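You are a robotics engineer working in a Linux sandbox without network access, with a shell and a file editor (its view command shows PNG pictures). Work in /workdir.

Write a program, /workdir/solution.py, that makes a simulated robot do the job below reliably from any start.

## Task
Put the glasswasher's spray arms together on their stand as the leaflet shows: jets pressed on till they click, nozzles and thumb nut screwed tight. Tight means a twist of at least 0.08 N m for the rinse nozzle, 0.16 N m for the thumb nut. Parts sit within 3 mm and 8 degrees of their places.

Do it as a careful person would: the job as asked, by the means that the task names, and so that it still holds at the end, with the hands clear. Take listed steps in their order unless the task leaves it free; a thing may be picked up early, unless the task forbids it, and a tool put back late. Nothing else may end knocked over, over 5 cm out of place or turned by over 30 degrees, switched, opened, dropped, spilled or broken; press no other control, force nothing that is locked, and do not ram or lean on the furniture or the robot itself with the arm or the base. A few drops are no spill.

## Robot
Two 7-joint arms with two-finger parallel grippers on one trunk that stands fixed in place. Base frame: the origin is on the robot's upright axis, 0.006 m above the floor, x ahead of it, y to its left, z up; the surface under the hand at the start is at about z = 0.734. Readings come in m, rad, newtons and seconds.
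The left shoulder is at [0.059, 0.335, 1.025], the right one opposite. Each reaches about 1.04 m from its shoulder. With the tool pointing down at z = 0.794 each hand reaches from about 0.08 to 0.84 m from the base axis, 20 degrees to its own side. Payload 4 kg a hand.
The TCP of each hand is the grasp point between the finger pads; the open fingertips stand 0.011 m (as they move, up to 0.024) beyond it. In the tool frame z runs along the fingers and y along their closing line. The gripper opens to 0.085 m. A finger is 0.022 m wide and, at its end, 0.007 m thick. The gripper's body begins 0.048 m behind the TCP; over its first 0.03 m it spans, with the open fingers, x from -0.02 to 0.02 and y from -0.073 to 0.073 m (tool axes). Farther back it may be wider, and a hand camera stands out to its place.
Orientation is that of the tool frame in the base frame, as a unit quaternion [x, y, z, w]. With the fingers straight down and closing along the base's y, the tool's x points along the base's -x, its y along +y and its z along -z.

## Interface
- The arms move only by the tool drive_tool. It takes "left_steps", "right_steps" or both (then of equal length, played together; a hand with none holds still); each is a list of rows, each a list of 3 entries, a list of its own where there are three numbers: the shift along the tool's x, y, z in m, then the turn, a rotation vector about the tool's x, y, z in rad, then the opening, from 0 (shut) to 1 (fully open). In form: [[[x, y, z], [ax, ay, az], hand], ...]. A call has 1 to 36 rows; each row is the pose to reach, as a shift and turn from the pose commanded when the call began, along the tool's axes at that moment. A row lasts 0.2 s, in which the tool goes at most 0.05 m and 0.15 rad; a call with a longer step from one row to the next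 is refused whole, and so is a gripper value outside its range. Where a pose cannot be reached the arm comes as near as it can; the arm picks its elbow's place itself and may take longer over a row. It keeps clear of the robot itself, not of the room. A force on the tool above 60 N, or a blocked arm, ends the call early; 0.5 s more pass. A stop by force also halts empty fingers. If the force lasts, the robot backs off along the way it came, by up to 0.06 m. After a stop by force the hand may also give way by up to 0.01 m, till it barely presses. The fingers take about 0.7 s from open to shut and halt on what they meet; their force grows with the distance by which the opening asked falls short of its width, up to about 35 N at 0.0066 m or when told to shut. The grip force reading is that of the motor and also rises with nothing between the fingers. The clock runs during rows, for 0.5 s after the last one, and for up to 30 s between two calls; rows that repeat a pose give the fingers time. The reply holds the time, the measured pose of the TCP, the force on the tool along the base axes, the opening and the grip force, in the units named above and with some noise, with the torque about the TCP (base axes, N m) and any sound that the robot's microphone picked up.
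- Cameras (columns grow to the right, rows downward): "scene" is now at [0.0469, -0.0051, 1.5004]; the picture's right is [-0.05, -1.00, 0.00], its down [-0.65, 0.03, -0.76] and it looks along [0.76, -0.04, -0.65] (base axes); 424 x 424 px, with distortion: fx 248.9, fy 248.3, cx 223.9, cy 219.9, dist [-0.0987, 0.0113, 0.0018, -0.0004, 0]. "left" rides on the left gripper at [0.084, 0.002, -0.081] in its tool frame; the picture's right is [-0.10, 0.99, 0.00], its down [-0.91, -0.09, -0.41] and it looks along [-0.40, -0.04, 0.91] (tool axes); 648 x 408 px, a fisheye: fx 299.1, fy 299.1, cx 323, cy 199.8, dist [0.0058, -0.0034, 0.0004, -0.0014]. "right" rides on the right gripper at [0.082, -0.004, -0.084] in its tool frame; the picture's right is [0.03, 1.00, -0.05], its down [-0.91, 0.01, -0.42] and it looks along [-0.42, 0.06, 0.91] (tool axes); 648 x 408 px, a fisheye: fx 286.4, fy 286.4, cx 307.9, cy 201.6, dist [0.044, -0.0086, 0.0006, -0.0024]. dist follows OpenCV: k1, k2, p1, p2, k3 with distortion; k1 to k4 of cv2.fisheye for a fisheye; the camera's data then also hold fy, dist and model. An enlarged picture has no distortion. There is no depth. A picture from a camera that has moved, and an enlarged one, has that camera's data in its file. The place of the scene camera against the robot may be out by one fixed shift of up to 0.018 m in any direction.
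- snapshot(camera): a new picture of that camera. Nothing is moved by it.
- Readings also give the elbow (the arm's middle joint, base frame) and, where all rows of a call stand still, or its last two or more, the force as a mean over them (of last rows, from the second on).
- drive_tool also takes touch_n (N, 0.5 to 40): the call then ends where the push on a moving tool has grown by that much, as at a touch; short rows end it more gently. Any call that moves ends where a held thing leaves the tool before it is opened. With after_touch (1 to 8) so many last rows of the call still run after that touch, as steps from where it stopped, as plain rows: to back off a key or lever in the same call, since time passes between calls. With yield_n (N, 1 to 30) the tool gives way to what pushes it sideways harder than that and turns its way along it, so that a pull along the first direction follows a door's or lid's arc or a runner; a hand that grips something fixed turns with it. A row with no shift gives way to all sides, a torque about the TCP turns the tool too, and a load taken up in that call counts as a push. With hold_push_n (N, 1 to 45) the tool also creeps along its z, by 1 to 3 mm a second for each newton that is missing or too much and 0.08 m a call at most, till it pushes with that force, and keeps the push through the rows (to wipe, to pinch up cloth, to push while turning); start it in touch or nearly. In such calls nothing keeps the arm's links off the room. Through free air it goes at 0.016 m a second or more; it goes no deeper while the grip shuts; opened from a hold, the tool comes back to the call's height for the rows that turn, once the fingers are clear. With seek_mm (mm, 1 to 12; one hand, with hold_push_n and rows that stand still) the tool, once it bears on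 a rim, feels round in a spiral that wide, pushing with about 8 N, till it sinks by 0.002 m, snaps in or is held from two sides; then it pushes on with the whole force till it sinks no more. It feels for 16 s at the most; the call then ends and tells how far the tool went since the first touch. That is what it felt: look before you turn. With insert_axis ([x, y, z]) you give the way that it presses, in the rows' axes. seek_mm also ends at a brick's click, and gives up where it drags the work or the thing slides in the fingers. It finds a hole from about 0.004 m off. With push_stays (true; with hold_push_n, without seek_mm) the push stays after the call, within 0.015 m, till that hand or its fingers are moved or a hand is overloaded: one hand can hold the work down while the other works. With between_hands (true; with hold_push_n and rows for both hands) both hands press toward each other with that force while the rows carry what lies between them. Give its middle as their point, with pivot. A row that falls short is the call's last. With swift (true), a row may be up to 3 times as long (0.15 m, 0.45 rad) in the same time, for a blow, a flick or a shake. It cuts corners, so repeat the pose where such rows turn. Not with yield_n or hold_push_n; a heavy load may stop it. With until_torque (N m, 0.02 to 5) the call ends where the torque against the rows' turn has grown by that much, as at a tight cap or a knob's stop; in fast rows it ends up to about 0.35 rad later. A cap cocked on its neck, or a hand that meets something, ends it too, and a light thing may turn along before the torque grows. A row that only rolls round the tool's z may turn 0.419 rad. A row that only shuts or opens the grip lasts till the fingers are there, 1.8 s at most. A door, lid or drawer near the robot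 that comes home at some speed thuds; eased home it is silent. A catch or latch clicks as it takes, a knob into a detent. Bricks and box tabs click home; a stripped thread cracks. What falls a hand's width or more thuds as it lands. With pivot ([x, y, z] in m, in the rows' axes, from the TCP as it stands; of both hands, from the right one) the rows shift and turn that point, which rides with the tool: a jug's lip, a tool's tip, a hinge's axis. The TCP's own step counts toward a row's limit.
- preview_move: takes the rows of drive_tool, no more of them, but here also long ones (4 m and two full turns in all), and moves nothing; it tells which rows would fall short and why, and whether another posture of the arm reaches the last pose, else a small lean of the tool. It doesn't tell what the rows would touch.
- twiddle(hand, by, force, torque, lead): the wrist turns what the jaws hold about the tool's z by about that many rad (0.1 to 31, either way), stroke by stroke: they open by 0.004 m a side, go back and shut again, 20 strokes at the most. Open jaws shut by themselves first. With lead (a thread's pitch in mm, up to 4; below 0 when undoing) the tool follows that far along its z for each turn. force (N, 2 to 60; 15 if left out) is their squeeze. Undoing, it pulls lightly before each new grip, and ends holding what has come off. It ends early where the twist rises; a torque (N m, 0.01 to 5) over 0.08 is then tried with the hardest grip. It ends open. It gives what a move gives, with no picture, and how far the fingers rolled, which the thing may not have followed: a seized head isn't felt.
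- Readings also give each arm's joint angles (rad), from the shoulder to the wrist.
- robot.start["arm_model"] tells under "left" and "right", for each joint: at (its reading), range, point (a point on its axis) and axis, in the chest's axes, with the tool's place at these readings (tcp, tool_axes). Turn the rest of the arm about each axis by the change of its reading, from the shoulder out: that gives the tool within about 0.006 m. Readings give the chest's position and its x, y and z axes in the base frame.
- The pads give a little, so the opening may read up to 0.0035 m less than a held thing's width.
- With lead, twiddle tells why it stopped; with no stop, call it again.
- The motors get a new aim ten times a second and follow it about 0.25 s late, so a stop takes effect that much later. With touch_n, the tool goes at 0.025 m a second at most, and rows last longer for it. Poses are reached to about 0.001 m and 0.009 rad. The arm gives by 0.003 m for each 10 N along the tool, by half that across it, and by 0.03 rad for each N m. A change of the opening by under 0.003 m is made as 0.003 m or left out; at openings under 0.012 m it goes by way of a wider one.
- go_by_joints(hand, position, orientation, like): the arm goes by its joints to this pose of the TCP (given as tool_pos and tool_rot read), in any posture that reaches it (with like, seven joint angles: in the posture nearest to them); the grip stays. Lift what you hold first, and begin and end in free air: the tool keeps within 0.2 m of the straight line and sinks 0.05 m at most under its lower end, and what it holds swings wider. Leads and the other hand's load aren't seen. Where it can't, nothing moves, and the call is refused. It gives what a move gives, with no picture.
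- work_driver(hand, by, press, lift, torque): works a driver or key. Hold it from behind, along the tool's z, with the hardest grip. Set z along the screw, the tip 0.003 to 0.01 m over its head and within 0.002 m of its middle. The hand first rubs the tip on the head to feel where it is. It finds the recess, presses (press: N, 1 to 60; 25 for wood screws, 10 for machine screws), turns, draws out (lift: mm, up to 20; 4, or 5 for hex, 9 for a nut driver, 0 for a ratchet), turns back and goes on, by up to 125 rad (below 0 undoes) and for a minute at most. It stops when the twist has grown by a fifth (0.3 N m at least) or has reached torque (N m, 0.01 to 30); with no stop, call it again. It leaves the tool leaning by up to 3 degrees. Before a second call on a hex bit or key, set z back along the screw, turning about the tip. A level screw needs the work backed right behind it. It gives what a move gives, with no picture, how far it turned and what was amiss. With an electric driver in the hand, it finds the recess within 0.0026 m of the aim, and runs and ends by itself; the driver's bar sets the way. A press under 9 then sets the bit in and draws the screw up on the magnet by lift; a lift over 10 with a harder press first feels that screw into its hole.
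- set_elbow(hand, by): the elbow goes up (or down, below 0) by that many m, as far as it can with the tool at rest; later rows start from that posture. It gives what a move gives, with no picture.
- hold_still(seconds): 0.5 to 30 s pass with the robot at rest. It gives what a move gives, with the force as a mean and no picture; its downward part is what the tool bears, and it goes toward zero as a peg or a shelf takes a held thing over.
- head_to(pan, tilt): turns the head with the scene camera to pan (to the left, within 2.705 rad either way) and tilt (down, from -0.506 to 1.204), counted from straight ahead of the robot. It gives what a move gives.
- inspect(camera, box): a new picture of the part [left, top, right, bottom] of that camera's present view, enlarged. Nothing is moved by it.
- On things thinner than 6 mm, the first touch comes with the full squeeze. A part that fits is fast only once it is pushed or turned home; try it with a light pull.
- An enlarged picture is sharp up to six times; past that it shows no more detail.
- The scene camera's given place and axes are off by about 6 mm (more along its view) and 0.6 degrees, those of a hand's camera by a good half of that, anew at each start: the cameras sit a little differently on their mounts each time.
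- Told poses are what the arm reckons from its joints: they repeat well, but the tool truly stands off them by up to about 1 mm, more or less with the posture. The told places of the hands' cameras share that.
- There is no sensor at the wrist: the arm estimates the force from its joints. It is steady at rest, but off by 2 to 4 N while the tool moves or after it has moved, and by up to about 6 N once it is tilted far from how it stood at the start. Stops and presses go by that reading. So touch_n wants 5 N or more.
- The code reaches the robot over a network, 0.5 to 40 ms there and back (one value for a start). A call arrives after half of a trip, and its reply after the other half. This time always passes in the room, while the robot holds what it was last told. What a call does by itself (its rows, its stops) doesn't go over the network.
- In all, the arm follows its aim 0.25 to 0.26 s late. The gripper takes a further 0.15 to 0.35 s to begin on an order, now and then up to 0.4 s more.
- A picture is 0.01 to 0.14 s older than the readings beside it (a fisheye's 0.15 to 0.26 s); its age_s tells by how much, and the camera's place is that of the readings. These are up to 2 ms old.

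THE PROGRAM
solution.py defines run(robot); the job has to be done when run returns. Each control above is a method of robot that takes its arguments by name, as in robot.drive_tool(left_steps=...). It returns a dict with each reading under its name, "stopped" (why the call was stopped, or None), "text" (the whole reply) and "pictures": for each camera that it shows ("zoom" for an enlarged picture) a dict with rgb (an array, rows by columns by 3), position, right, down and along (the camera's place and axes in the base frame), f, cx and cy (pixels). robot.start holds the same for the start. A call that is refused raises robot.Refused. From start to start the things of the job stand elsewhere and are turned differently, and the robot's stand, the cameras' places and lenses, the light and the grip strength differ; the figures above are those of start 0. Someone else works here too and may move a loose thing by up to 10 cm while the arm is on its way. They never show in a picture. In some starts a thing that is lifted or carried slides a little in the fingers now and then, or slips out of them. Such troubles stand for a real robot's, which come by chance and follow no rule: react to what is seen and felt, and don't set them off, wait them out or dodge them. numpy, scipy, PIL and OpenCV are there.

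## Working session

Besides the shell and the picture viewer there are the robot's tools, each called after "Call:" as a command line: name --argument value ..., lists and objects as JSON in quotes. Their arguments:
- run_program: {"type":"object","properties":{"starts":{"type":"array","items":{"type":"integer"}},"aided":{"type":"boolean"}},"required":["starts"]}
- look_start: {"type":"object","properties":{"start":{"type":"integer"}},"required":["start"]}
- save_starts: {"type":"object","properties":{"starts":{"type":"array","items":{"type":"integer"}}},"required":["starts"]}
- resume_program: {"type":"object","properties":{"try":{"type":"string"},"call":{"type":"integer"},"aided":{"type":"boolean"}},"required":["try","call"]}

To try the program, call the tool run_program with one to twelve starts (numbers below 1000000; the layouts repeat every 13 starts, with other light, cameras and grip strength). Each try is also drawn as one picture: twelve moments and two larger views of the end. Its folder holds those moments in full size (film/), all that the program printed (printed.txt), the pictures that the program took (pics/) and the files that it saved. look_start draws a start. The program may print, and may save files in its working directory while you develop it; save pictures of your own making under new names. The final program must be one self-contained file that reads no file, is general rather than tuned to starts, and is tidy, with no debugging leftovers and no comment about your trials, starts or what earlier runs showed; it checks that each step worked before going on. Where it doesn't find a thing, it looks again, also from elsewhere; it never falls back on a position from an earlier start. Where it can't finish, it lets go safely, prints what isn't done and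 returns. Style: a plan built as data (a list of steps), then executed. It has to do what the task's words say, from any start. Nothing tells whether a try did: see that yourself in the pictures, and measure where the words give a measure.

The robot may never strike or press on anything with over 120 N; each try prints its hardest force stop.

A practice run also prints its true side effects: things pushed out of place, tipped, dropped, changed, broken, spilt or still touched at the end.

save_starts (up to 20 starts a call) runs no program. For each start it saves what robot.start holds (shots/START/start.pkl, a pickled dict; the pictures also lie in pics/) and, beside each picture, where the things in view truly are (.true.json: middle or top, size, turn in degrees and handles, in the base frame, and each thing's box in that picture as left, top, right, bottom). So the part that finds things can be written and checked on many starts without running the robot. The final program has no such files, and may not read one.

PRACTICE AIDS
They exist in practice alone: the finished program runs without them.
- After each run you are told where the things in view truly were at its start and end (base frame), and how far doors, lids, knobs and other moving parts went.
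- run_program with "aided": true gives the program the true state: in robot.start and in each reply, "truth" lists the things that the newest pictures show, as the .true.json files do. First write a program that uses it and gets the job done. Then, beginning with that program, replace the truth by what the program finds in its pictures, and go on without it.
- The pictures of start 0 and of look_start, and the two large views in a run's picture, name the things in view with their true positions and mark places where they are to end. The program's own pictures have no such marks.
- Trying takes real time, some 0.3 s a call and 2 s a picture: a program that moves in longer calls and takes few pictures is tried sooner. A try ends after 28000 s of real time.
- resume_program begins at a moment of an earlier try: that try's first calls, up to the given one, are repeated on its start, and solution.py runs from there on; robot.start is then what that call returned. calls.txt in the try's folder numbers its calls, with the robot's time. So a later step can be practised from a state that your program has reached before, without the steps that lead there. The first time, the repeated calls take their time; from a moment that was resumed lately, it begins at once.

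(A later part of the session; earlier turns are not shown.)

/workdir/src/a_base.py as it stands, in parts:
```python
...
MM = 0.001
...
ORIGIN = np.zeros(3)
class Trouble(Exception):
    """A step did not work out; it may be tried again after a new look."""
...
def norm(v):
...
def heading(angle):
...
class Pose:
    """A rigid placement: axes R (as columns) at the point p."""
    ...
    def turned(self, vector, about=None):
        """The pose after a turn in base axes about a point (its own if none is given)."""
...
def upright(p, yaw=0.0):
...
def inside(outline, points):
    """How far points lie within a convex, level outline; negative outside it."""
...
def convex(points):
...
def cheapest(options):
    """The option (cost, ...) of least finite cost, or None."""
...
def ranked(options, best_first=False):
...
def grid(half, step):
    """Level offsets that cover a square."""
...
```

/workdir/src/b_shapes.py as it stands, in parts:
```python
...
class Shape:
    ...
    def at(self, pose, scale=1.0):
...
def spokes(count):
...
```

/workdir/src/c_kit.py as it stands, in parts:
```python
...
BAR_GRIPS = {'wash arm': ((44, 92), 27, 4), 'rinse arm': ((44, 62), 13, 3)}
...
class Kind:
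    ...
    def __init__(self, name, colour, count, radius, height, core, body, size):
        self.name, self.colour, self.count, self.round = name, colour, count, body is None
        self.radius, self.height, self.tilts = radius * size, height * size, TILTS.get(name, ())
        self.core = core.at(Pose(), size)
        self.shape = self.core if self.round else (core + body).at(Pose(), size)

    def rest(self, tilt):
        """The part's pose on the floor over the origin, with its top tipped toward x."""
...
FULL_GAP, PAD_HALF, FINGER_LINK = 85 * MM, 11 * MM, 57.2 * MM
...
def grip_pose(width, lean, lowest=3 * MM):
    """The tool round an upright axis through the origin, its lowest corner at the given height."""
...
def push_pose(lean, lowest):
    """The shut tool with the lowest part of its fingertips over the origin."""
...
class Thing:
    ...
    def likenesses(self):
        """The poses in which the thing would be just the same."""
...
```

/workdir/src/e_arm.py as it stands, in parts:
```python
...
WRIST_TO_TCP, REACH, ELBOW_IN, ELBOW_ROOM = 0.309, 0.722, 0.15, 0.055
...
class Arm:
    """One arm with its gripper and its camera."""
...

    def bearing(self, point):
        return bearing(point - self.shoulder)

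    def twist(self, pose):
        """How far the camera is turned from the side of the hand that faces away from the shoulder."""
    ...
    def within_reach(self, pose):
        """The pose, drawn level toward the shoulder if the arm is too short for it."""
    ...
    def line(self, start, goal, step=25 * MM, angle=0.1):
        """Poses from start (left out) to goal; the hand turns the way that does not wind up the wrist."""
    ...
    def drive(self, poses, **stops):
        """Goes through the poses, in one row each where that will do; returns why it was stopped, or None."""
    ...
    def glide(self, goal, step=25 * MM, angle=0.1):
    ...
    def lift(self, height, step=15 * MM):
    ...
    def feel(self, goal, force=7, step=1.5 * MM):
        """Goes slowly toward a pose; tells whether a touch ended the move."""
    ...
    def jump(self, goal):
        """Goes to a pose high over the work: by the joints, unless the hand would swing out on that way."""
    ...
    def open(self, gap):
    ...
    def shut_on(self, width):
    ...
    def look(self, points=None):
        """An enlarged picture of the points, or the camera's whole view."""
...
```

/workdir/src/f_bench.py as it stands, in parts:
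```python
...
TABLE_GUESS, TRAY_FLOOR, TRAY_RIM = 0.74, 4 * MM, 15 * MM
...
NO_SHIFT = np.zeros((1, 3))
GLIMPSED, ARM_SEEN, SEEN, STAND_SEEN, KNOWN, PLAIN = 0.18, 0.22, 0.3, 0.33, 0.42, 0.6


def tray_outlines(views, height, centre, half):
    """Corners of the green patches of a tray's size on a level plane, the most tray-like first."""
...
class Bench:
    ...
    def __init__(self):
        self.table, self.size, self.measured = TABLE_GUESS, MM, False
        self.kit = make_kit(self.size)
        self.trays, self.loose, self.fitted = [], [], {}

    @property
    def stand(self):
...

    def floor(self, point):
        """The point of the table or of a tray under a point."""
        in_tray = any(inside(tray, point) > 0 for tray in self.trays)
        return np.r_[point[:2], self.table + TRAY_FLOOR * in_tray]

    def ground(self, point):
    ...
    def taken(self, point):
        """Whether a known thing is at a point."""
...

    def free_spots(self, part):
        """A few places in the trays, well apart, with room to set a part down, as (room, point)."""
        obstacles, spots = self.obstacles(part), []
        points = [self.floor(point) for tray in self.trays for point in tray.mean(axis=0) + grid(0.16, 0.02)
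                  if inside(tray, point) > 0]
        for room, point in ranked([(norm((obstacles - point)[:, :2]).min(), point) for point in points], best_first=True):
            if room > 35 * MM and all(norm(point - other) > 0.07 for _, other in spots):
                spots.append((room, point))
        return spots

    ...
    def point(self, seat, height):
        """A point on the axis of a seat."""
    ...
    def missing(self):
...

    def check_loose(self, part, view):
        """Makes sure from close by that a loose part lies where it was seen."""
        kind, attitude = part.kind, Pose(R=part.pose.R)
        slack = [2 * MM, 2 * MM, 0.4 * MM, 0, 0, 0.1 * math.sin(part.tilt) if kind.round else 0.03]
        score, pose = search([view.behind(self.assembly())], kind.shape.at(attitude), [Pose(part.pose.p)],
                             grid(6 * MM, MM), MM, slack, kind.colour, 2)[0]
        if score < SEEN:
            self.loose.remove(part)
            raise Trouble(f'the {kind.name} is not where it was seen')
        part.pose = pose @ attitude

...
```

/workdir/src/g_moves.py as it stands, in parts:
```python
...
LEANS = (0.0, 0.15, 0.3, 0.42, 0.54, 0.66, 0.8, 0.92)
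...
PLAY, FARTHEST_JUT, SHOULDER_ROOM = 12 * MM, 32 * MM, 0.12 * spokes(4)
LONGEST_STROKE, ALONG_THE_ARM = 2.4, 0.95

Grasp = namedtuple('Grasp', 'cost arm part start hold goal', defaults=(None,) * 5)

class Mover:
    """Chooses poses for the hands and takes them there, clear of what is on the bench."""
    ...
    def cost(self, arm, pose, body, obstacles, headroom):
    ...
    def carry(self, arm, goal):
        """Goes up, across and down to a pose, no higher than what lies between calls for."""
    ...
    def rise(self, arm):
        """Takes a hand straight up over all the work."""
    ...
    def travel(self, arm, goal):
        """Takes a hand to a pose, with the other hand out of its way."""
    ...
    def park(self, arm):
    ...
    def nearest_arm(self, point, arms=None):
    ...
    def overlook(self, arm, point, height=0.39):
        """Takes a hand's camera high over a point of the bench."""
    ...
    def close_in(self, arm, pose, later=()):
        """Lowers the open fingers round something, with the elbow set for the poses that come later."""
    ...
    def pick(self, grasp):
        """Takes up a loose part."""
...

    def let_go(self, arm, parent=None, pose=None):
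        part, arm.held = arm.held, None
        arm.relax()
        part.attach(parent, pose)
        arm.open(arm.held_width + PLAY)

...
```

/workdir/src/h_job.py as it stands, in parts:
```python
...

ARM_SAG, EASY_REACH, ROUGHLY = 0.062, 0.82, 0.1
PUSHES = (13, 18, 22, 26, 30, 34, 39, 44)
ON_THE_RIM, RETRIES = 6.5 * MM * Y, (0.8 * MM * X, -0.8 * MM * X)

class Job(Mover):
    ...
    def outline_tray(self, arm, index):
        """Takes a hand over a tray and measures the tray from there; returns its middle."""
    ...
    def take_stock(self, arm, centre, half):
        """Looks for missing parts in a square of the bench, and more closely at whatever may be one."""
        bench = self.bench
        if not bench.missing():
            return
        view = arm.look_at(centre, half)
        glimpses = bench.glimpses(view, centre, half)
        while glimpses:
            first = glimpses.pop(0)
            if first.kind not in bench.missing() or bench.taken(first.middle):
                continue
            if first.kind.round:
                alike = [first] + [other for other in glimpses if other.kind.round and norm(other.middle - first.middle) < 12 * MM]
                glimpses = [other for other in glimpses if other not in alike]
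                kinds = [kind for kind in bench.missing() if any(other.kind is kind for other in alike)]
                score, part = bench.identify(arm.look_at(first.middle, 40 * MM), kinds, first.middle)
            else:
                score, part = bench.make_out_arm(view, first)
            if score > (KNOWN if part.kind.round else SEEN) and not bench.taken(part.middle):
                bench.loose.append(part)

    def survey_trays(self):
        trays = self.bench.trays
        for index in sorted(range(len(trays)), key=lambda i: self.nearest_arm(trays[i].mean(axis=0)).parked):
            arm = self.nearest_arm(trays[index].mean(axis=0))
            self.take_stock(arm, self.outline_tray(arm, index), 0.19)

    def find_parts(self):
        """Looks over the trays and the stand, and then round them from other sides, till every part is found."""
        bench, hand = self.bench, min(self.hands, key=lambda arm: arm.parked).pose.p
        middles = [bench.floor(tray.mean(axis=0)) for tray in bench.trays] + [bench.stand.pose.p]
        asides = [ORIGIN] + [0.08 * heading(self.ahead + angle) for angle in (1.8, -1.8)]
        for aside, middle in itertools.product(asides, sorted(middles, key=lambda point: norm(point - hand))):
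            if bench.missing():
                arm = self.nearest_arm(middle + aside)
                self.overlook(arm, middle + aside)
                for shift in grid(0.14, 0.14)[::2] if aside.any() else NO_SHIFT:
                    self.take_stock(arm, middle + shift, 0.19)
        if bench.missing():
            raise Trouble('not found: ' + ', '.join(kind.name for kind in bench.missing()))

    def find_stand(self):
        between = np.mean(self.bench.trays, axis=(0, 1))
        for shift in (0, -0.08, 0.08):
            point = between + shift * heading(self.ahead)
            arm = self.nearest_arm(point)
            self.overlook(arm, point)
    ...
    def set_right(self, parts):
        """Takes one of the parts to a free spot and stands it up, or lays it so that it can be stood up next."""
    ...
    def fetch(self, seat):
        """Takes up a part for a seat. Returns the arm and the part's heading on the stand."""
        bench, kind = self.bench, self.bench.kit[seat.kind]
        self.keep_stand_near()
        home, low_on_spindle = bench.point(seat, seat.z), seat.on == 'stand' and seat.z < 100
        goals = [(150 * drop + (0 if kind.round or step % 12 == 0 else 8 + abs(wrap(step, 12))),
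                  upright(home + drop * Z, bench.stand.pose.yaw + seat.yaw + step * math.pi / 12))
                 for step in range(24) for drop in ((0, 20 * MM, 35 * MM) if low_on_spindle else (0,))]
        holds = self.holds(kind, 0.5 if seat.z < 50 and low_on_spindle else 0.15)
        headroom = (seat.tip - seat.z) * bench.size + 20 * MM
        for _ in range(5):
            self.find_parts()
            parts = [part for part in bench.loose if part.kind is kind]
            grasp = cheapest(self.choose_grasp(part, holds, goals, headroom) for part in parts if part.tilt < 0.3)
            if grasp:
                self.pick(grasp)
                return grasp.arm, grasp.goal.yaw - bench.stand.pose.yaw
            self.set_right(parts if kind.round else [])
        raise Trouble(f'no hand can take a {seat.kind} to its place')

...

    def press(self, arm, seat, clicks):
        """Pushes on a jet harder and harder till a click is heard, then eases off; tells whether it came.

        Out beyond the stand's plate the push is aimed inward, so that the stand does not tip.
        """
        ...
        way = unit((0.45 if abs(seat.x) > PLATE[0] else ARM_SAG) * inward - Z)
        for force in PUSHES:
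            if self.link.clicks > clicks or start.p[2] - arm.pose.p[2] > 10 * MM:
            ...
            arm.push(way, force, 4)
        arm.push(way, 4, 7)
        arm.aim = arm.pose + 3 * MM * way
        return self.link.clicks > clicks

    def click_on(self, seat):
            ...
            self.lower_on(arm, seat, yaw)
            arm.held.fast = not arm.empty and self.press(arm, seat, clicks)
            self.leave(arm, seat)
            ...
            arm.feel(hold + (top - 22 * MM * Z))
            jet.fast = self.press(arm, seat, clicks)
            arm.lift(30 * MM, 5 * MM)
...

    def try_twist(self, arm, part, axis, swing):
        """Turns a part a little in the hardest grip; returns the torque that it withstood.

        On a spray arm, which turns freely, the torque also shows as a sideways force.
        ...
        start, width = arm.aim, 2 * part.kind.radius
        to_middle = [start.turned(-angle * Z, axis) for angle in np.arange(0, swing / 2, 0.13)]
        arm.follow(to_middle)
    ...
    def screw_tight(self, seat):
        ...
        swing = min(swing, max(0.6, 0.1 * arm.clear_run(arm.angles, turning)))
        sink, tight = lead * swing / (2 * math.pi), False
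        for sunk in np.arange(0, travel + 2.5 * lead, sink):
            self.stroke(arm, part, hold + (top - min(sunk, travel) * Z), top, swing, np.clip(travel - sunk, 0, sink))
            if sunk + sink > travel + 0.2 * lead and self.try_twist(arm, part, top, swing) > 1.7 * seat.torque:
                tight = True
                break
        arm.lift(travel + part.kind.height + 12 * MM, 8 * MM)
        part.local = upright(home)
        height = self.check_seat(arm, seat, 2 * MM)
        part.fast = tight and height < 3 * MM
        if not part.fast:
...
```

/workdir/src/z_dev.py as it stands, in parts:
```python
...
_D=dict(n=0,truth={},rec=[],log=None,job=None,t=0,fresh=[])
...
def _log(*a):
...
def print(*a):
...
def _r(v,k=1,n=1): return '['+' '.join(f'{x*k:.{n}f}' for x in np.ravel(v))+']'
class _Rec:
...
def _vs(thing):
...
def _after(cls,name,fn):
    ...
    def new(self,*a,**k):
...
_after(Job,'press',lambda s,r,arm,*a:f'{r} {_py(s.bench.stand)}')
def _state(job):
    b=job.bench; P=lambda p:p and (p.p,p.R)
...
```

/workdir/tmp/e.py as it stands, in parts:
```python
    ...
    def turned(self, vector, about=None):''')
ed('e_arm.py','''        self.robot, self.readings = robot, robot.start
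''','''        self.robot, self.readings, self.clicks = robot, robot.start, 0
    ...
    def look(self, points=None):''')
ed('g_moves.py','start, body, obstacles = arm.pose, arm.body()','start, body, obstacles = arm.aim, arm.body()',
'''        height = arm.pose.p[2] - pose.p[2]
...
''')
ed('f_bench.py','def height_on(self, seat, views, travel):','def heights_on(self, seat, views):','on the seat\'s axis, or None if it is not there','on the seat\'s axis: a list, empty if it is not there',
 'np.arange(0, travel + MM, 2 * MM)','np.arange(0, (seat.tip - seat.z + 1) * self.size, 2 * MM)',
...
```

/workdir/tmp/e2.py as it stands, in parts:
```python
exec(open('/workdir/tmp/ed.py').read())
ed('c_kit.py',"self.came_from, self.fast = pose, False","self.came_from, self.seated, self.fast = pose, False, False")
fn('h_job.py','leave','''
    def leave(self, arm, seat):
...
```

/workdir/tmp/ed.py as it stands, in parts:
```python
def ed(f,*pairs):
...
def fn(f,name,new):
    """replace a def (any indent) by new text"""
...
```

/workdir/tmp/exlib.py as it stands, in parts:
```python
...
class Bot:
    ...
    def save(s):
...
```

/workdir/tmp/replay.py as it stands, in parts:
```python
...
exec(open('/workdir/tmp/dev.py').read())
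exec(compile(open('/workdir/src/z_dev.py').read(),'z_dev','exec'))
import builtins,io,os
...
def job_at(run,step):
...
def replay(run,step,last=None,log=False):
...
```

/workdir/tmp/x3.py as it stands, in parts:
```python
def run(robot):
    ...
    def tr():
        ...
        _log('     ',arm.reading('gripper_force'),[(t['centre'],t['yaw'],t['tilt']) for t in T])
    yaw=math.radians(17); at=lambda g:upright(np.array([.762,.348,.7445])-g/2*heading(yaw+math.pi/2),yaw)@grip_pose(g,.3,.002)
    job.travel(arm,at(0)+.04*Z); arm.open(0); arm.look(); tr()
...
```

```bash
cd /workdir && ls runs/035_start7/pics runs/035_start7/film; python3 - <<'E'
from PIL import Image
import glob
f=sorted(glob.glob('/workdir/runs/035_start7/pics/*left.png'))[-2:]
ims=[Image.open(x).crop((150,100,500,408)).resize((700,616)) for x in f]
o=Image.new('RGB',(1400,616)); [o.paste(im,(700*i,0)) for i,im in enumerate(ims)]; o.save('/workdir/tmp/a.png')
E
```

```text
runs/035_start7/film:
00_0s.png
01_24s.png
02_38s.png
03_62s.png
04_75s.png
05_95s.png
06_107s.png
07_130s.png
08_144s.png
09_176s.png
10_202s.png
11_229s.png

runs/035_start7/pics:
140_right.json
140_right.png
141_left.json
141_left.png
148_left.json
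148_left.png
156_left.json
156_left.png
```

View /workdir/tmp/a.png

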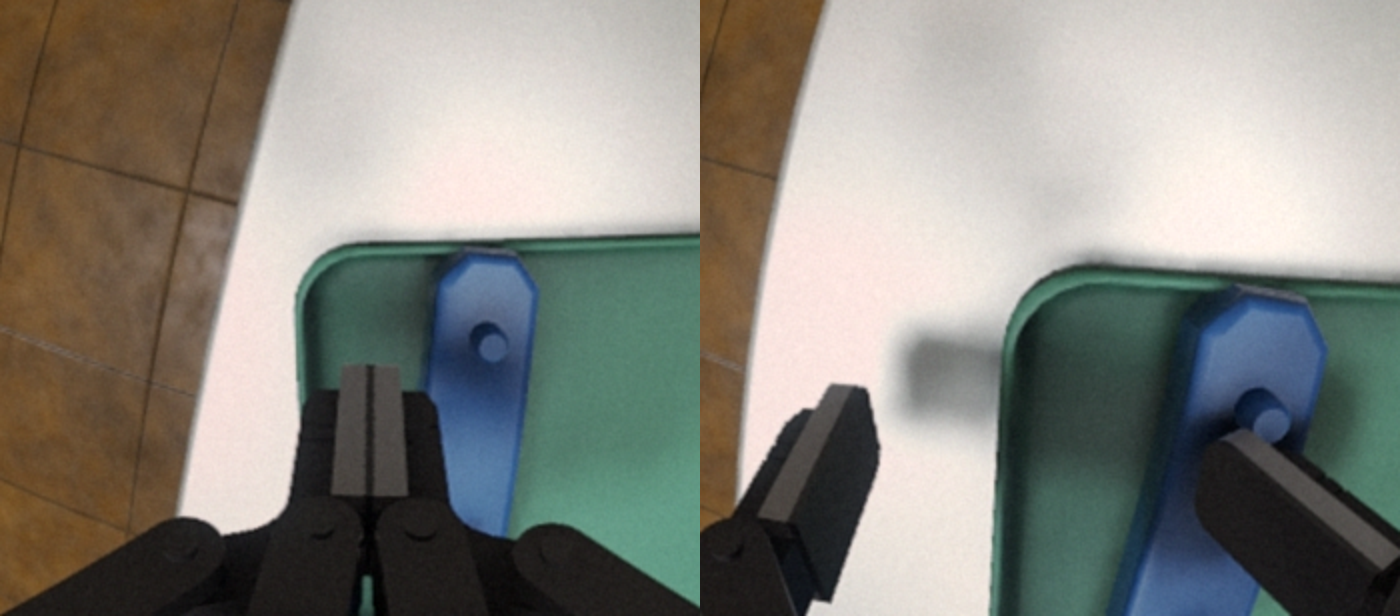

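```bash
cd /workdir && python3 - <<'E'
s=open('tmp/x3.py').read()
i=s.index('    yaw=math')
s=s[:i]+'''    yaw=math.radians(17); c=np.array([.684,.206,.7445])+.098*heading(math.radians(109))+.118*heading(math.radians(19)); at=upright(c,yaw)@grip_pose(.058,.3,.002)
    job.travel(arm,at+.04*Z); arm.open(.075); arm.look(); tr()
    arm.feel(at,8,3*MM); tr(); arm.open(0); tr()
    for i in range(5):
        arm.drive([at]*30); tr()
    arm.look(); arm.open(.075); arm.lift(.05); tr()
'''
open('tmp/x3.py','w').write(s)
E
./build.py resume=030_start7:5 extra=tmp/x3.py
```

```text
resume 030_start7 call 113
2179 lines
```

Call:
resume_program --try "030_start7" --call 113 --aided true

```text
start 7: the program ran to its end; ended at 261 s after 18 calls; force stops 0; side effects: none; picture: runs/036_start7/film.png
truly, at the start (base frame, m): spindle stand middle [0.725, -0.052, 0.813], turned -127.0 degrees; bearing bush middle [0.593, -0.318, 0.752], turned 69.0 degrees; wash arm middle [0.654, 0.292, 0.759], turned 14.0 degrees; spacer sleeve middle [0.749, -0.329, 0.761], turned 24.0 degrees; rinse arm middle [0.706, -0.442, 0.756], turned -170.0 degrees; bearing bush middle [0.613, -0.408, 0.752], turned 134.0 degrees; wash jet middle [0.751, 0.182, 0.754], turned -77.0 degrees; wash jet middle [0.637, 0.196, 0.754], turned 175.0 degrees; wash jet middle [0.67, 0.144, 0.754], turned -168.0 degrees; wash jet middle [0.752, 0.136, 0.754], turned 82.0 degrees; rinse nozzle middle [0.657, -0.314, 0.756], turned -36.0 degrees; rinse nozzle middle [0.673, -0.393, 0.756], turned -6.0 degrees; thumb nut middle [0.755, -0.387, 0.755], turned -107.0 degrees; parts tray middle [0.711, -0.389, 0.748], turned -87.0 degrees; parts tray middle [0.684, 0.206, 0.748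], turned -71.0 degrees
truly, at the end (base frame, m): spindle stand middle [0.725, -0.052, 0.813], turned -127.0 degrees; bearing bush middle [0.725, -0.053, 0.77], turned 76.0 degrees; wash arm middle [0.653, 0.296, 0.76], turned 16.0 degrees; spacer sleeve middle [0.749, -0.329, 0.761], turned 24.0 degrees; rinse arm middle [0.706, -0.442, 0.756], turned -170.0 degrees; bearing bush middle [0.613, -0.408, 0.752], turned 134.0 degrees; wash jet middle [0.749, 0.179, 0.754], turned -79.0 degrees; wash jet middle [0.636, 0.196, 0.754], turned 174.0 degrees; wash jet middle [0.667, 0.143, 0.754], turned -169.0 degrees; wash jet middle [0.748, 0.133, 0.754], turned 80.0 degrees; rinse nozzle middle [0.657, -0.314, 0.756], turned -36.0 degrees; rinse nozzle middle [0.673, -0.393, 0.756], turned -6.0 degrees; thumb nut middle [0.755, -0.387, 0.755], turned -107.0 degrees; parts tray middle [0.682, 0.204, 0.748], turned -73.0 degrees
```

```bash
cd /workdir && cat > tmp/xl.sh <<'E'
#!/bin/bash
sed 's/q3=.*ey=[-0-9.]*//; s/drive \(.\) n=[0-9]* /\1 /' /workdir/runs/$1*/log.txt | tr '\n' '~' | sed 's/~   */ /g' | tr '~' '\n' | sed 's/  */ /g; s/, /,/g' | cut -c1-${2:-170}
E
chmod +x tmp/xl.sh; tmp/xl.sh 036 | tail -11
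```

```text
 #8 snapshot 0.2 [([0.654,0.292,0.759],14.0,0),([0.684,0.206,0.748],-71.0,0)]
 #9 l t=219 p=[760.2 336.1 768.0] F=[-0 -0 -0] gap=75.2 {'touch_n': 8} 0.0 [([0.654,0.292,0.759],14.0,0),([0.684,0.206,0.748],-71.0,0)]
 #10 l t=225 p=[760.6 336.6 769.2] F=[-1 3 4] gap=60.4 39.7 [([0.654,0.293,0.759],15.0,1),([0.684,0.206,0.748],-71.0,0)]
 #11 l t=231 p=[760.6 336.6 769.6] F=[-1 1 5] gap=58.0 39.4 [([0.654,0.293,0.76],15.0,1),([0.684,0.205,0.748],-71.0,0)]
 #12 l t=238 p=[760.4 336.8 770.0] F=[-1 2 6] gap=55.6 39.3 [([0.654,0.294,0.76],15.0,1),([0.684,0.205,0.748],-72.0,0)]
 #13 l t=244 p=[760.3 337.6 770.2] F=[-2 3 6] gap=53.6 39.7 [([0.654,0.294,0.76],16.0,1),([0.684,0.205,0.748],-72.0,0)]
 #14 l t=251 p=[760.4 337.3 770.1] F=[-0 2 5] gap=51.6 39.9 [([0.654,0.295,0.76],16.0,1),([0.683,0.204,0.748],-72.0,0)]
 #15 l t=257 p=[760.3 337.8 770.1] F=[-1 4 6] gap=50.0 39.7 [([0.654,0.296,0.76],16.0,1),([0.682,0.204,0.748],-73.0,0)]
 #16 snapshot 
 #17 l t=259 p=[760.3 337.8 770.0] F=[-1 1 0] gap=74.8 
 #18 l t=261 p=[760.9 336.1 818.2] F=[-1 2 1] gap=74.8 0.0 [([0.653,0.296,0.76],16.0,1),([0.682,0.204,0.748],-73.0,0)]
```

```bash
cd /workdir
cat tmp/ed.py; sed -n 84,124p src/a_base.py; grep -n "def \|^class " src/b_shapes.py
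```

```text
def ed(f,*pairs):
    f='/workdir/src/'+f; s=open(f).read()
    for a,b in zip(pairs[::2],pairs[1::2]):
        assert s.count(a)==1,(f,s.count(a),a); s=s.replace(a,b)
    open(f,'w').write(s)
def fn(f,name,new):
    """replace a def (any indent) by new text"""
    import re
    f='/workdir/src/'+f; L=open(f).read().split('\n')
    i=[k for k,l in enumerate(L) if re.match(r'\s*def '+name+r'\(',l)]; assert len(i)==1,(name,i); i=i[0]
    ind=len(L[i])-len(L[i].lstrip()); j=i+1
    while j<len(L) and (not L[j].strip() or len(L[j])-len(L[j].lstrip())>ind): j+=1
    while not L[j-1].strip(): j-=1
    L[i:j]=new.strip('\n').split('\n') if new.strip() else []
    if not new.strip():
        while i<len(L) and not L[i].strip() and not L[i-1].strip() and (ind or not L[i-2].strip()): del L[i]
    open(f,'w').write('\n'.join(L))
def upright(p, yaw=0.0):
    return Pose(p, turn(yaw * Z))


def tool_axes(yaw, lean=0.0):
    """Tool pointing down, its camera side heading along yaw, the fingers leaning to that side."""
    c, s = math.cos(yaw), math.sin(yaw)
    return np.array([[c, s, 0], [s, -c, 0], [0, 0, -1.0]]) @ turn(lean * Y)


def inside(outline, points):
    """How far points lie within a convex, level outline; negative outside it."""
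    normals = unit((np.roll(outline, 1, axis=0) - outline)[:, [1, 0, 2]] * [1, -1, 0])
    normals *= np.sign((outline[1] - outline[0]) @ normals[0])
    return (points @ normals.T - (outline * normals).sum(axis=1)).min(axis=-1)


def convex(points):
    return points[cv2.convexHull(np.float32(points[:, :2]), returnPoints=False)[:, 0]]


def cheapest(options):
    """The option (cost, ...) of least finite cost, or None."""
    return min((option for option in options if math.isfinite(option[0])), key=lambda option: option[0], default=None)


def best_of(fits):
    """The fit (score, ...) with the highest score."""
    return max(fits, key=lambda entry: entry[0])


def ranked(options, best_first=False):
    return sorted(options, key=lambda option: option[0], reverse=best_first)


def grid(half, step):
    """Level offsets that cover a square."""
    ticks = np.arange(-round(half / step), round(half / step) + 1) * step
    return np.array([(x, y, 0.0) for x in ticks for y in ticks])


6:class Shape:
15:    def __init__(self, edges=(), posts=(), hulls=(), skin=()):
21:    def __add__(self, other):
25:    def at(self, pose, scale=1.0):
34:    def near(self, point, radius):
39:    def crossings(self, points, ways, margin=0.0):
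46:    def hides(self, points, eye):
51:    def rise(self, points, up, margin):
56:    def distance(self, points):
62:    def outline(self, eye):
83:    def face(self, eye):
90:def rows(*columns):
94:def hull(corners, low, high, shrink=0.0):
102:def spokes(count):
106:def rim_edges(points, out, low, high, bevel):
119:def ring(radius, height, facing=1):
125:def socket(radius):
130:def post(radius, low, high, bevel=0.0, bore=0.0, x=0.0):
143:def bar(outline, low, high, bevel=0.0, step=5.0):
157:def rectangle(half_x, half_y):
161:def block(xs, ys, zs):
```

```bash
cd /workdir && cat > tmp/e1.py <<'E'
exec(open('/workdir/tmp/ed.py').read())
ed('f_bench.py',
'''0.33, 0.42, 0.6
''','''0.33, 0.42, 0.6

Hint = namedtuple('Hint', 'score part eye')
''',
'''        self.trays, self.loose, self.fitted = [], [], {}
''','''        self.trays, self.loose, self.fitted = [], [], {}
        self.hints, self.mirages = [], []
''',
'''    def floor(self, point):
        """The point of the table or of a tray under a point."""
        in_tray = any(inside(tray, point) > 0 for tray in self.trays)
        return np.r_[point[:2], self.table + TRAY_FLOOR * in_tray]
''','''    def in_tray(self, point):
        return any(inside(tray, point) > 0 for tray in self.trays)

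    def floor(self, point):
        """The point of the table or of a tray under a point."""
        return np.r_[point[:2], self.table + TRAY_FLOOR * self.in_tray(point)]
''',
'''    def free_spots(self, part):''','''    def jammed_in(self, part):
        """The tray whose rims a spray arm touches with both its ends, or None."""
        xs = part.kind.shape.edges[:, 0, 0]
        ends = part.pose @ np.outer((xs.min(), xs.max()), X)
        return next((tray for tray in self.trays if abs(inside(tray, ends) - MM).max() < 6 * MM), None)

    def free_spots(self, part):''',
'''    def check_loose(self, part, view):''','''    def note(self, score, part, eye):
        """Takes in a find: at once if the part plainly stands upright, and else as a hint."""
        likely, plain = (KNOWN, PLAIN) if part.kind.round else (SEEN, KNOWN)
        if score > plain and part.tilt < 0.2 and not self.taken(part.middle):
            self.loose.append(part)
        elif score > likely:
            self.hints.append(Hint(score, part, eye))

    def weigh_hints(self):
        """Takes the best hints for the parts still missing. A weak one off the trays has to show from two places."""
        for score, part, eye in ranked(self.hints, best_first=True):
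            again = any(norm(other.part.middle - part.middle) < 7 * MM and norm(other.eye - eye) > 40 * MM
                        for other in self.hints)
            refuted = sum(norm(mirage - part.middle) < 10 * MM for mirage in self.mirages)
            credible = sum((self.in_tray(part.middle), again, score > PLAIN)) > refuted
            if credible and part.kind in self.missing() and not self.taken(part.middle):
                self.loose.append(part)

    def check_loose(self, part, view):''',
'''            self.loose.remove(part)
            raise''','''            self.loose.remove(part)
            self.mirages.append(part.middle)
            raise''')
ed('h_job.py',
'''            if score > (KNOWN if part.kind.round else SEEN) and not bench.taken(part.middle):
                bench.loose.append(part)
''','''            bench.note(score, part, view.pose.p)
''',
'''            self.take_stock(arm, self.outline_tray(arm, index), 0.19)
''','''            self.take_stock(arm, self.outline_tray(arm, index), 0.19)
        self.bench.weigh_hints()
''',
'''ON_THE_RIM, RETRIES = 6.5 * MM * Y, (0.8 * MM * X, -0.8 * MM * X)''',
'''ON_THE_RIM, RETRIES = 6.5 * MM * Y, 0.8 * MM * np.array([-X, X, Y, -Y])''',
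'''            if grasp:
                self.pick(grasp)
                return grasp.arm, grasp.goal.yaw - bench.stand.pose.yaw
            self.set_right(parts if kind.round else [])
''','''            if not kind.round and bench.jammed_in(parts[0]) is not None:
                self.pull_free(parts[0])
            elif grasp:
                self.pick(grasp)
                return grasp.arm, grasp.goal.yaw - bench.stand.pose.yaw
            else:
                self.set_right(parts if kind.round else [])
''',
'''    def press(self, arm, seat, clicks):''','''    def press(self, arm, seat, clicks, forces):''',
'''for force in PUSHES:''','''for force in forces:''',
'''not arm.empty and self.press(arm, seat, clicks)''','''not arm.empty and self.press(arm, seat, clicks, PUSHES[:-2])''',
'''jet.fast = self.press(arm, seat, clicks)''','''jet.fast = self.press(arm, seat, clicks, PUSHES)''',
'''    def try_twist(self, arm, part, axis, swing):
        """Turns a part a little in the hardest grip; returns the torque that it withstood.
''','''    def try_twist(self, arm, part, axis, swing):
        """Swings on, then turns a part a little in the hardest grip; returns the torque that it withstood.
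''',
'''for angle in np.arange(0, swing / 2, 0.13)]''','''for angle in np.linspace(0, swing, 2 + int(swing / 0.13))]''',
'''        sink, tight = lead * swing / (2 * math.pi), False
''','''        sink, excess, shares = lead * swing / (2 * math.pi), 0.0, itertools.cycle((0.42, 0.3, 0.54))
''',
'''            if sunk + sink > travel + 0.2 * lead and self.try_twist(arm, part, top, swing) > 1.7 * seat.torque:
                tight = True
                break
''','''            if sunk + sink > travel + 0.2 * lead:
                excess += max(0.0, self.try_twist(arm, part, top, next(shares) * swing) / seat.torque - 1)
            if excess > PROOF_OF_TWIST:
                break
''',
'''part.fast = tight and''','''part.fast = excess > PROOF_OF_TWIST and''',
'''ARM_SAG, EASY_REACH, ROUGHLY = 0.062, 0.82, 0.1''','''ARM_SAG, EASY_REACH, ROUGHLY, PROOF_OF_TWIST = 0.062, 0.82, 0.1, 0.7''')
fn('h_job.py','find_parts','''
    def find_parts(self):
        """Looks over the trays and the stand, and then round them from other sides, till every part is found."""
        bench, hand = self.bench, min(self.hands, key=lambda arm: arm.parked).pose.p
        middles = [bench.floor(tray.mean(axis=0)) for tray in bench.trays] + [bench.stand.pose.p]
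        middles.sort(key=lambda point: norm(point - hand))
        asides = [ORIGIN] + [0.08 * heading(self.ahead + angle) for angle in (1.8, -1.8)]
        bench.hints = []
        for aside, middle in itertools.product(asides, middles):
            if bench.missing():
                arm = self.nearest_arm(middle + aside)
                self.overlook(arm, middle + aside)
                for shift in grid(0.14, 0.14)[::2] if aside.any() else NO_SHIFT:
                    self.take_stock(arm, middle + shift, 0.19)
                if aside.any() or middle is middles[-1]:
                    bench.weigh_hints()
        if bench.missing():
            raise Trouble('not found: ' + ', '.join(kind.name for kind in bench.missing()))
''')
fn('g_moves.py','travel','''
    def travel(self, arm, goal, beside=None):
        """Takes a hand to a pose, with the other hand out of its way unless it is to work beside it."""
        for other in self.arms:
            if other not in (arm, beside):
                self.park(other)
        arm.parked = False
        far = norm((goal.p - arm.pose.p)[:2]) > 0.2 or abs(arm.twist(goal) - arm.twist(arm.pose)) > 0.6
        if far and not arm.held:
            self.rise(arm)
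            arm.jump(arm.within_reach(goal + max(0.0, self.bench.overhead - goal.p[2]) * Z))
        self.carry(arm, goal)
''')
ed('g_moves.py','''    def let_go(self''','''    def choose_pair(self, part, tray, width):
        """A hand to grip a spray arm near one end and a hand to press on its tray, each with its pose."""
        bench, obstacles, pulls, presses = self.bench, self.bench.obstacles(), [], []
        end = part.kind.shape.edges[:, 0, 0].max() - 32 * MM
        for arm, lean in itertools.product(self.arms, LEANS):
            body, fist = arm.body(width + PLAY), arm.body(0)
            for pose, x in itertools.product(part.likenesses() * arm.calibrated, (-end, end)):
                pose = pose @ Pose(x * X) @ grip_pose(width, lean, 2.5 * MM)
                pulls.append((self.cost(arm, pose, body, obstacles, 50 * MM) + 3 * lean, arm, pose))
            for shift in grid(0.04, 0.02):
                spot = bench.floor(tray.mean(axis=0) + shift)
                pose = upright(spot, arm.bearing(spot)) @ push_pose(lean, 4 * MM)
                lever = norm((part.pose.p - spot)[:2])
                presses.append((self.cost(arm, pose, fist, obstacles, 50 * MM) + 3 * lean + 50 * lever, arm, pose))
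        options = []
        for pull, press in itertools.product(ranked(pulls)[:10], ranked(presses)):
            if pull[1] is not press[1] and math.isfinite(pull[0] + press[0]):
                one, other = pull[1].footprint(pull[2], width + PLAY), press[1].footprint(press[2], 0)
                room = -max(inside(convex(one), other).max(), inside(convex(other), one).max())
                options.append((pull[0] + press[0] + (0.06 / room if room > 15 * MM else math.inf), pull[1:], press[1:]))
        if not cheapest(options):
            raise Trouble(f'the {part.kind.name} is jammed in its tray, with no room for both hands')
        return cheapest(options)[1:]

    def pull_free(self, part):
        """Draws one end of a jammed spray arm up while the other hand holds the tray down, and lays it on the rim."""
        bench, width = self.bench, BAR_GRIPS[part.kind.name][1] * self.bench.size
        (arm, grip), (helper, rest) = self.choose_pair(part, bench.jammed_in(part), width)
        hold = part.pose.inverse @ grip
        self.travel(arm, grip + 45 * MM * Z)
        arm.open(FULL_GAP)
        bench.check_loose(part, arm.look(part.points))
        arm.open(width + PLAY)
        grip, outward = part.pose @ hold, np.sign(hold.p[0]) * part.pose.R[:, 0]
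        self.close_in(arm, grip)
        helper.open(0)
        self.travel(helper, rest + 25 * MM * Z, arm)
        if not helper.feel(rest + -16 * MM * Z):
            raise Trouble('the floor of the tray is not to be felt')
        helper.push(-Z, HOLD_DOWN, 10, push_stays=True)
        arm.shut_on(width)
        arm.draw_out(PULL)
        raised = arm.pose.p[2] - grip.p[2]
        arm.glide(arm.aim + 12 * MM * outward, 3 * MM)
        arm.feel(arm.aim + -raised * Z, 5)
        arm.open(width + PLAY)
        arm.lift(45 * MM)
        helper.ease_off(-Z)
        self.park(helper)
        reach = part.kind.shape.edges[:, 0, 0].max()
        slope = (TRAY_RIM - TRAY_FLOOR) / (2 * reach)
        part.pose = part.pose.turned(slope * np.cross(outward, Z), part.pose.p - reach * outward) + 12 * MM * outward

    def let_go(self''',
'''LONGEST_STROKE, ALONG_THE_ARM = 2.4, 0.95
''','''LONGEST_STROKE, ALONG_THE_ARM = 2.4, 0.95
HOLD_DOWN, PULL = 28, 13 * MM
''')
fn('e_arm.py','push','''
    def push(self, way, force, rows, **options):
        """Lets the tool creep along a way till it pushes with a force."""
        self.drive([self.aim] * rows, hold_push_n=force, insert_axis=(way @ self.aim.R).tolist(), **options)

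    def ease_off(self, way):
        """Ends a push, and takes up the aim that it has crept to."""
        self.push(way, 4, 7)
        self.aim = self.pose + 3 * MM * way

    def draw_out(self, stretch):
        """Pulls steadily up on what the fingers grip, with the aim that far over the tool, till it gives."""
        gap = self.gap
        for _ in range(60):
            self.drive(self.line(self.aim, self.aim + (stretch + self.lag) * Z, 2 * MM))
            self.drive([self.aim] * 12)
            if self.gap < gap / 2:
                raise Trouble('the fingers have slipped off')
            if self.lag > -3 * MM:
                return
        raise Trouble('a steady pull does not free the part')
''')
ed('e_arm.py','''    def bearing(self, point):''','''    def footprint(self, pose, gap):
        """Points that cover the hand at a pose and its arm, as seen from above."""
        limb = np.linspace(pose @ (-WRIST_TO_TCP * Z), self.shoulder, 12)[:, None] + 50 * MM * spokes(8)
        return np.vstack([pose @ self.body(gap).skin[:, 0], *limb]) * [1, 1, 0]

    def bearing(self, point):''')
ed('h_job.py','''        arm.push(way, 4, 7)
        arm.aim = arm.pose + 3 * MM * way
''','''        arm.ease_off(way)
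''')
ed('z_dev.py','''def _state(job):''','''_after(Mover,'choose_pair',lambda s,r,*a:[(x.side,_r(p.p,1000,0),round(math.asin(p.R[2,0]),2)) for x,p in r])
_after(Mover,'pull_free',lambda s,r,p:_vs(p))
def _state(job):''')
E
python3 tmp/e1.py && cat > tmp/p7.py <<'E'
exec(open('/workdir/tmp/replay.py').read())
import time
job=job_at('030_start7',5); _D['log']=sys.stdout; b=job.bench
p=[t for t in b.loose if t.kind.name=='wash arm'][0]; xs=p.kind.shape.edges[:,0,0]
print([inside(t,p.pose@np.outer((xs.min(),xs.max()),X)) for t in b.trays],[a.calibrated for a in job.arms])
t=time.time(); r=job.choose_pair(p,b.jammed_in(p),.029); print(time.time()-t)
one,other=r[0][0].footprint(r[0][1],.041),r[1][0].footprint(r[1][1],0); print(inside(convex(one), other).max(), inside(convex(other), one).max())
E
python3 tmp/p7.py
```

```text
[array([-0.0017,  0.    ]), array([-0.5283, -0.5843])] [True, True]
    choose_pair [('left', '[762 319 773]', 0.42), ('right', '[636 158 773]', 0.8)]
1.1271212100982666
-0.03423804909866979 -0.035101807055458345
```

```bash
cd /workdir && cat > tmp/e1.py <<'E'
exec(open('/workdir/tmp/ed.py').read())
ed('c_kit.py','''(core + body).at(Pose(), size)
''','''(core + body).at(Pose(), size)
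        self.half_length = self.shape.edges[:, 0, 0].max()
''')
ed('f_bench.py','''        xs = part.kind.shape.edges[:, 0, 0]
        ends = part.pose @ np.outer((xs.min(), xs.max()), X)
''','''        ends = part.pose @ np.outer((-1, 1), part.kind.half_length * X)
''')
fn('g_moves.py','choose_pair','''
    def choose_pair(self, part, tray, width):
        """A hand to grip a spray arm near one end and a hand to press on its tray, each with its pose."""
        obstacles, pulls, presses, options = self.bench.obstacles(), [], [], []
        for arm, lean in itertools.product(self.hands, LEANS):
            for pose, side in itertools.product(part.likenesses(), (-1, 1)):
                pose = pose @ Pose(side * (part.kind.half_length - 32 * MM) * X) @ grip_pose(width, lean, 2.5 * MM)
                pulls.append((self.cost(arm, pose, arm.body(width + PLAY), obstacles, 50 * MM) + 3 * lean, arm, pose))
        for arm, shift in itertools.product(self.arms, grid(0.04, 0.02)):
            spot, fist = self.bench.floor(tray.mean(axis=0) + shift), arm.body(0)
            for lean, twist in itertools.product(LEANS, (0, -0.4, 0.4)):
                pose = upright(spot, arm.bearing(spot) + twist) @ push_pose(lean, 4 * MM)
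                presses.append((self.cost(arm, pose, fist, obstacles, 50 * MM) + 3 * lean, arm, pose))
        for pull, press in itertools.product(ranked(pulls)[:8], presses):
            cost = pull[0] + press[0] + 100 * norm(pull[2].p - press[2].p)
            if pull[1] is not press[1] and math.isfinite(cost):
                one, other = pull[1].footprint(pull[2], width + PLAY), press[1].footprint(press[2], 0)
                room = -max(inside(convex(one), other).max(), inside(convex(other), one).max())
                options.append((cost + (0.05 / room if room > 15 * MM else math.inf), pull[1:], press[1:]))
        if not cheapest(options):
            raise Trouble(f'the {part.kind.name} is jammed in its tray, with no room for both hands')
        return cheapest(options)[1:]
''')
ed('g_moves.py','''        reach = part.kind.shape.edges[:, 0, 0].max()
        slope = (TRAY_RIM - TRAY_FLOOR) / (2 * reach)
        part.pose = part.pose.turned(slope * np.cross(outward, Z), part.pose.p - reach * outward) + 12 * MM * outward
''','''        slope, heel = (TRAY_RIM - TRAY_FLOOR) / (2 * part.kind.half_length), part.pose.p - part.kind.half_length * outward
        part.pose = part.pose.turned(slope * np.cross(outward, Z), heel) + 12 * MM * outward
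''','HOLD_DOWN, PULL = 28, 13 * MM','HOLD_DOWN, PULL = 32, 13 * MM')
E
python3 tmp/e1.py; python3 tmp/p7.py; cat > tmp/x3.py <<'E'
_dr=Arm.drive
def _dr2(s,*a,**k):
    r=_dr(s,*a,**k)
    T=[t for t in _D['fresh'] if ('tray' in t['name'] and t['centre'][1]>-.1) or t['name']=='wash arm']
    _log('     ',_r(s.link.readings['right_contact_force'],1,0),[(_r(t['centre'],1000,0),t['tilt']) for t in T]); return r
Arm.drive=_dr2
ATTEMPTS=2
E
./build.py resume=030_start7:5 stop=6 extra=tmp/x3.py
```

```text
[array([-0.0017,  0.    ]), array([-0.5283, -0.5843])] [True, True]
    choose_pair [('left', '[761 319 773]', 0.54), ('right', '[720 195 773]', 0.8)]
2.948483467102051
-0.018184553780501628 -0.01777204333014626
resume 030_start7 call 113
2287 lines
```

Call:
resume_program --try "030_start7" --call 113 --aided true

```text
start 7: the program ran to its end; ended at 481 s after 138 calls; force stops 0; side effects: none; picture: runs/037_start7/film.png
truly, at the start (base frame, m): spindle stand middle [0.725, -0.052, 0.813], turned -127.0 degrees; bearing bush middle [0.593, -0.318, 0.752], turned 69.0 degrees; wash arm middle [0.654, 0.292, 0.759], turned 14.0 degrees; spacer sleeve middle [0.749, -0.329, 0.761], turned 24.0 degrees; rinse arm middle [0.706, -0.442, 0.756], turned -170.0 degrees; bearing bush middle [0.613, -0.408, 0.752], turned 134.0 degrees; wash jet middle [0.751, 0.182, 0.754], turned -77.0 degrees; wash jet middle [0.637, 0.196, 0.754], turned 175.0 degrees; wash jet middle [0.67, 0.144, 0.754], turned -168.0 degrees; wash jet middle [0.752, 0.136, 0.754], turned 82.0 degrees; rinse nozzle middle [0.657, -0.314, 0.756], turned -36.0 degrees; rinse nozzle middle [0.673, -0.393, 0.756], turned -6.0 degrees; thumb nut middle [0.755, -0.387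, 0.755], turned -107.0 degrees; parts tray middle [0.711, -0.389, 0.748], turned -87.0 degrees; parts tray middle [0.684, 0.206, 0.748], turned -71.0 degrees
truly, at the end (base frame, m): spindle stand middle [0.725, -0.052, 0.813], turned -127.0 degrees; bearing bush middle [0.726, -0.053, 0.77], turned 76.0 degrees; wash arm middle [0.726, -0.052, 0.792], turned 52.0 degrees; spacer sleeve middle [0.749, -0.329, 0.761], turned 24.0 degrees; rinse arm middle [0.706, -0.442, 0.756], turned -170.0 degrees; bearing bush middle [0.613, -0.408, 0.752], turned 134.0 degrees; wash jet middle [0.757, 0.188, 0.754], turned -76.0 degrees; wash jet middle [0.644, 0.2, 0.754], turned 176.0 degrees; wash jet middle [0.677, 0.149, 0.754], turned -166.0 degrees; wash jet middle [0.759, 0.143, 0.754], turned 83.0 degrees; rinse nozzle middle [0.657, -0.314, 0.756], turned -36.0 degrees; rinse nozzle middle [0.673, -0.393, 0.756], turned -6.0 degrees; thumb nut middle [0.755, -0.387, 0.755], turned -107.0 degrees; parts tray middle [0.69, 0.211, 0.748], turned -70.0 degrees; parts tray middle [0.711, -0.389, 0.748], turned -87.0 degrees; glasswasher arm set leaflet middle [1.008, -0.246, 0.873], turned -89.0 degrees
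```

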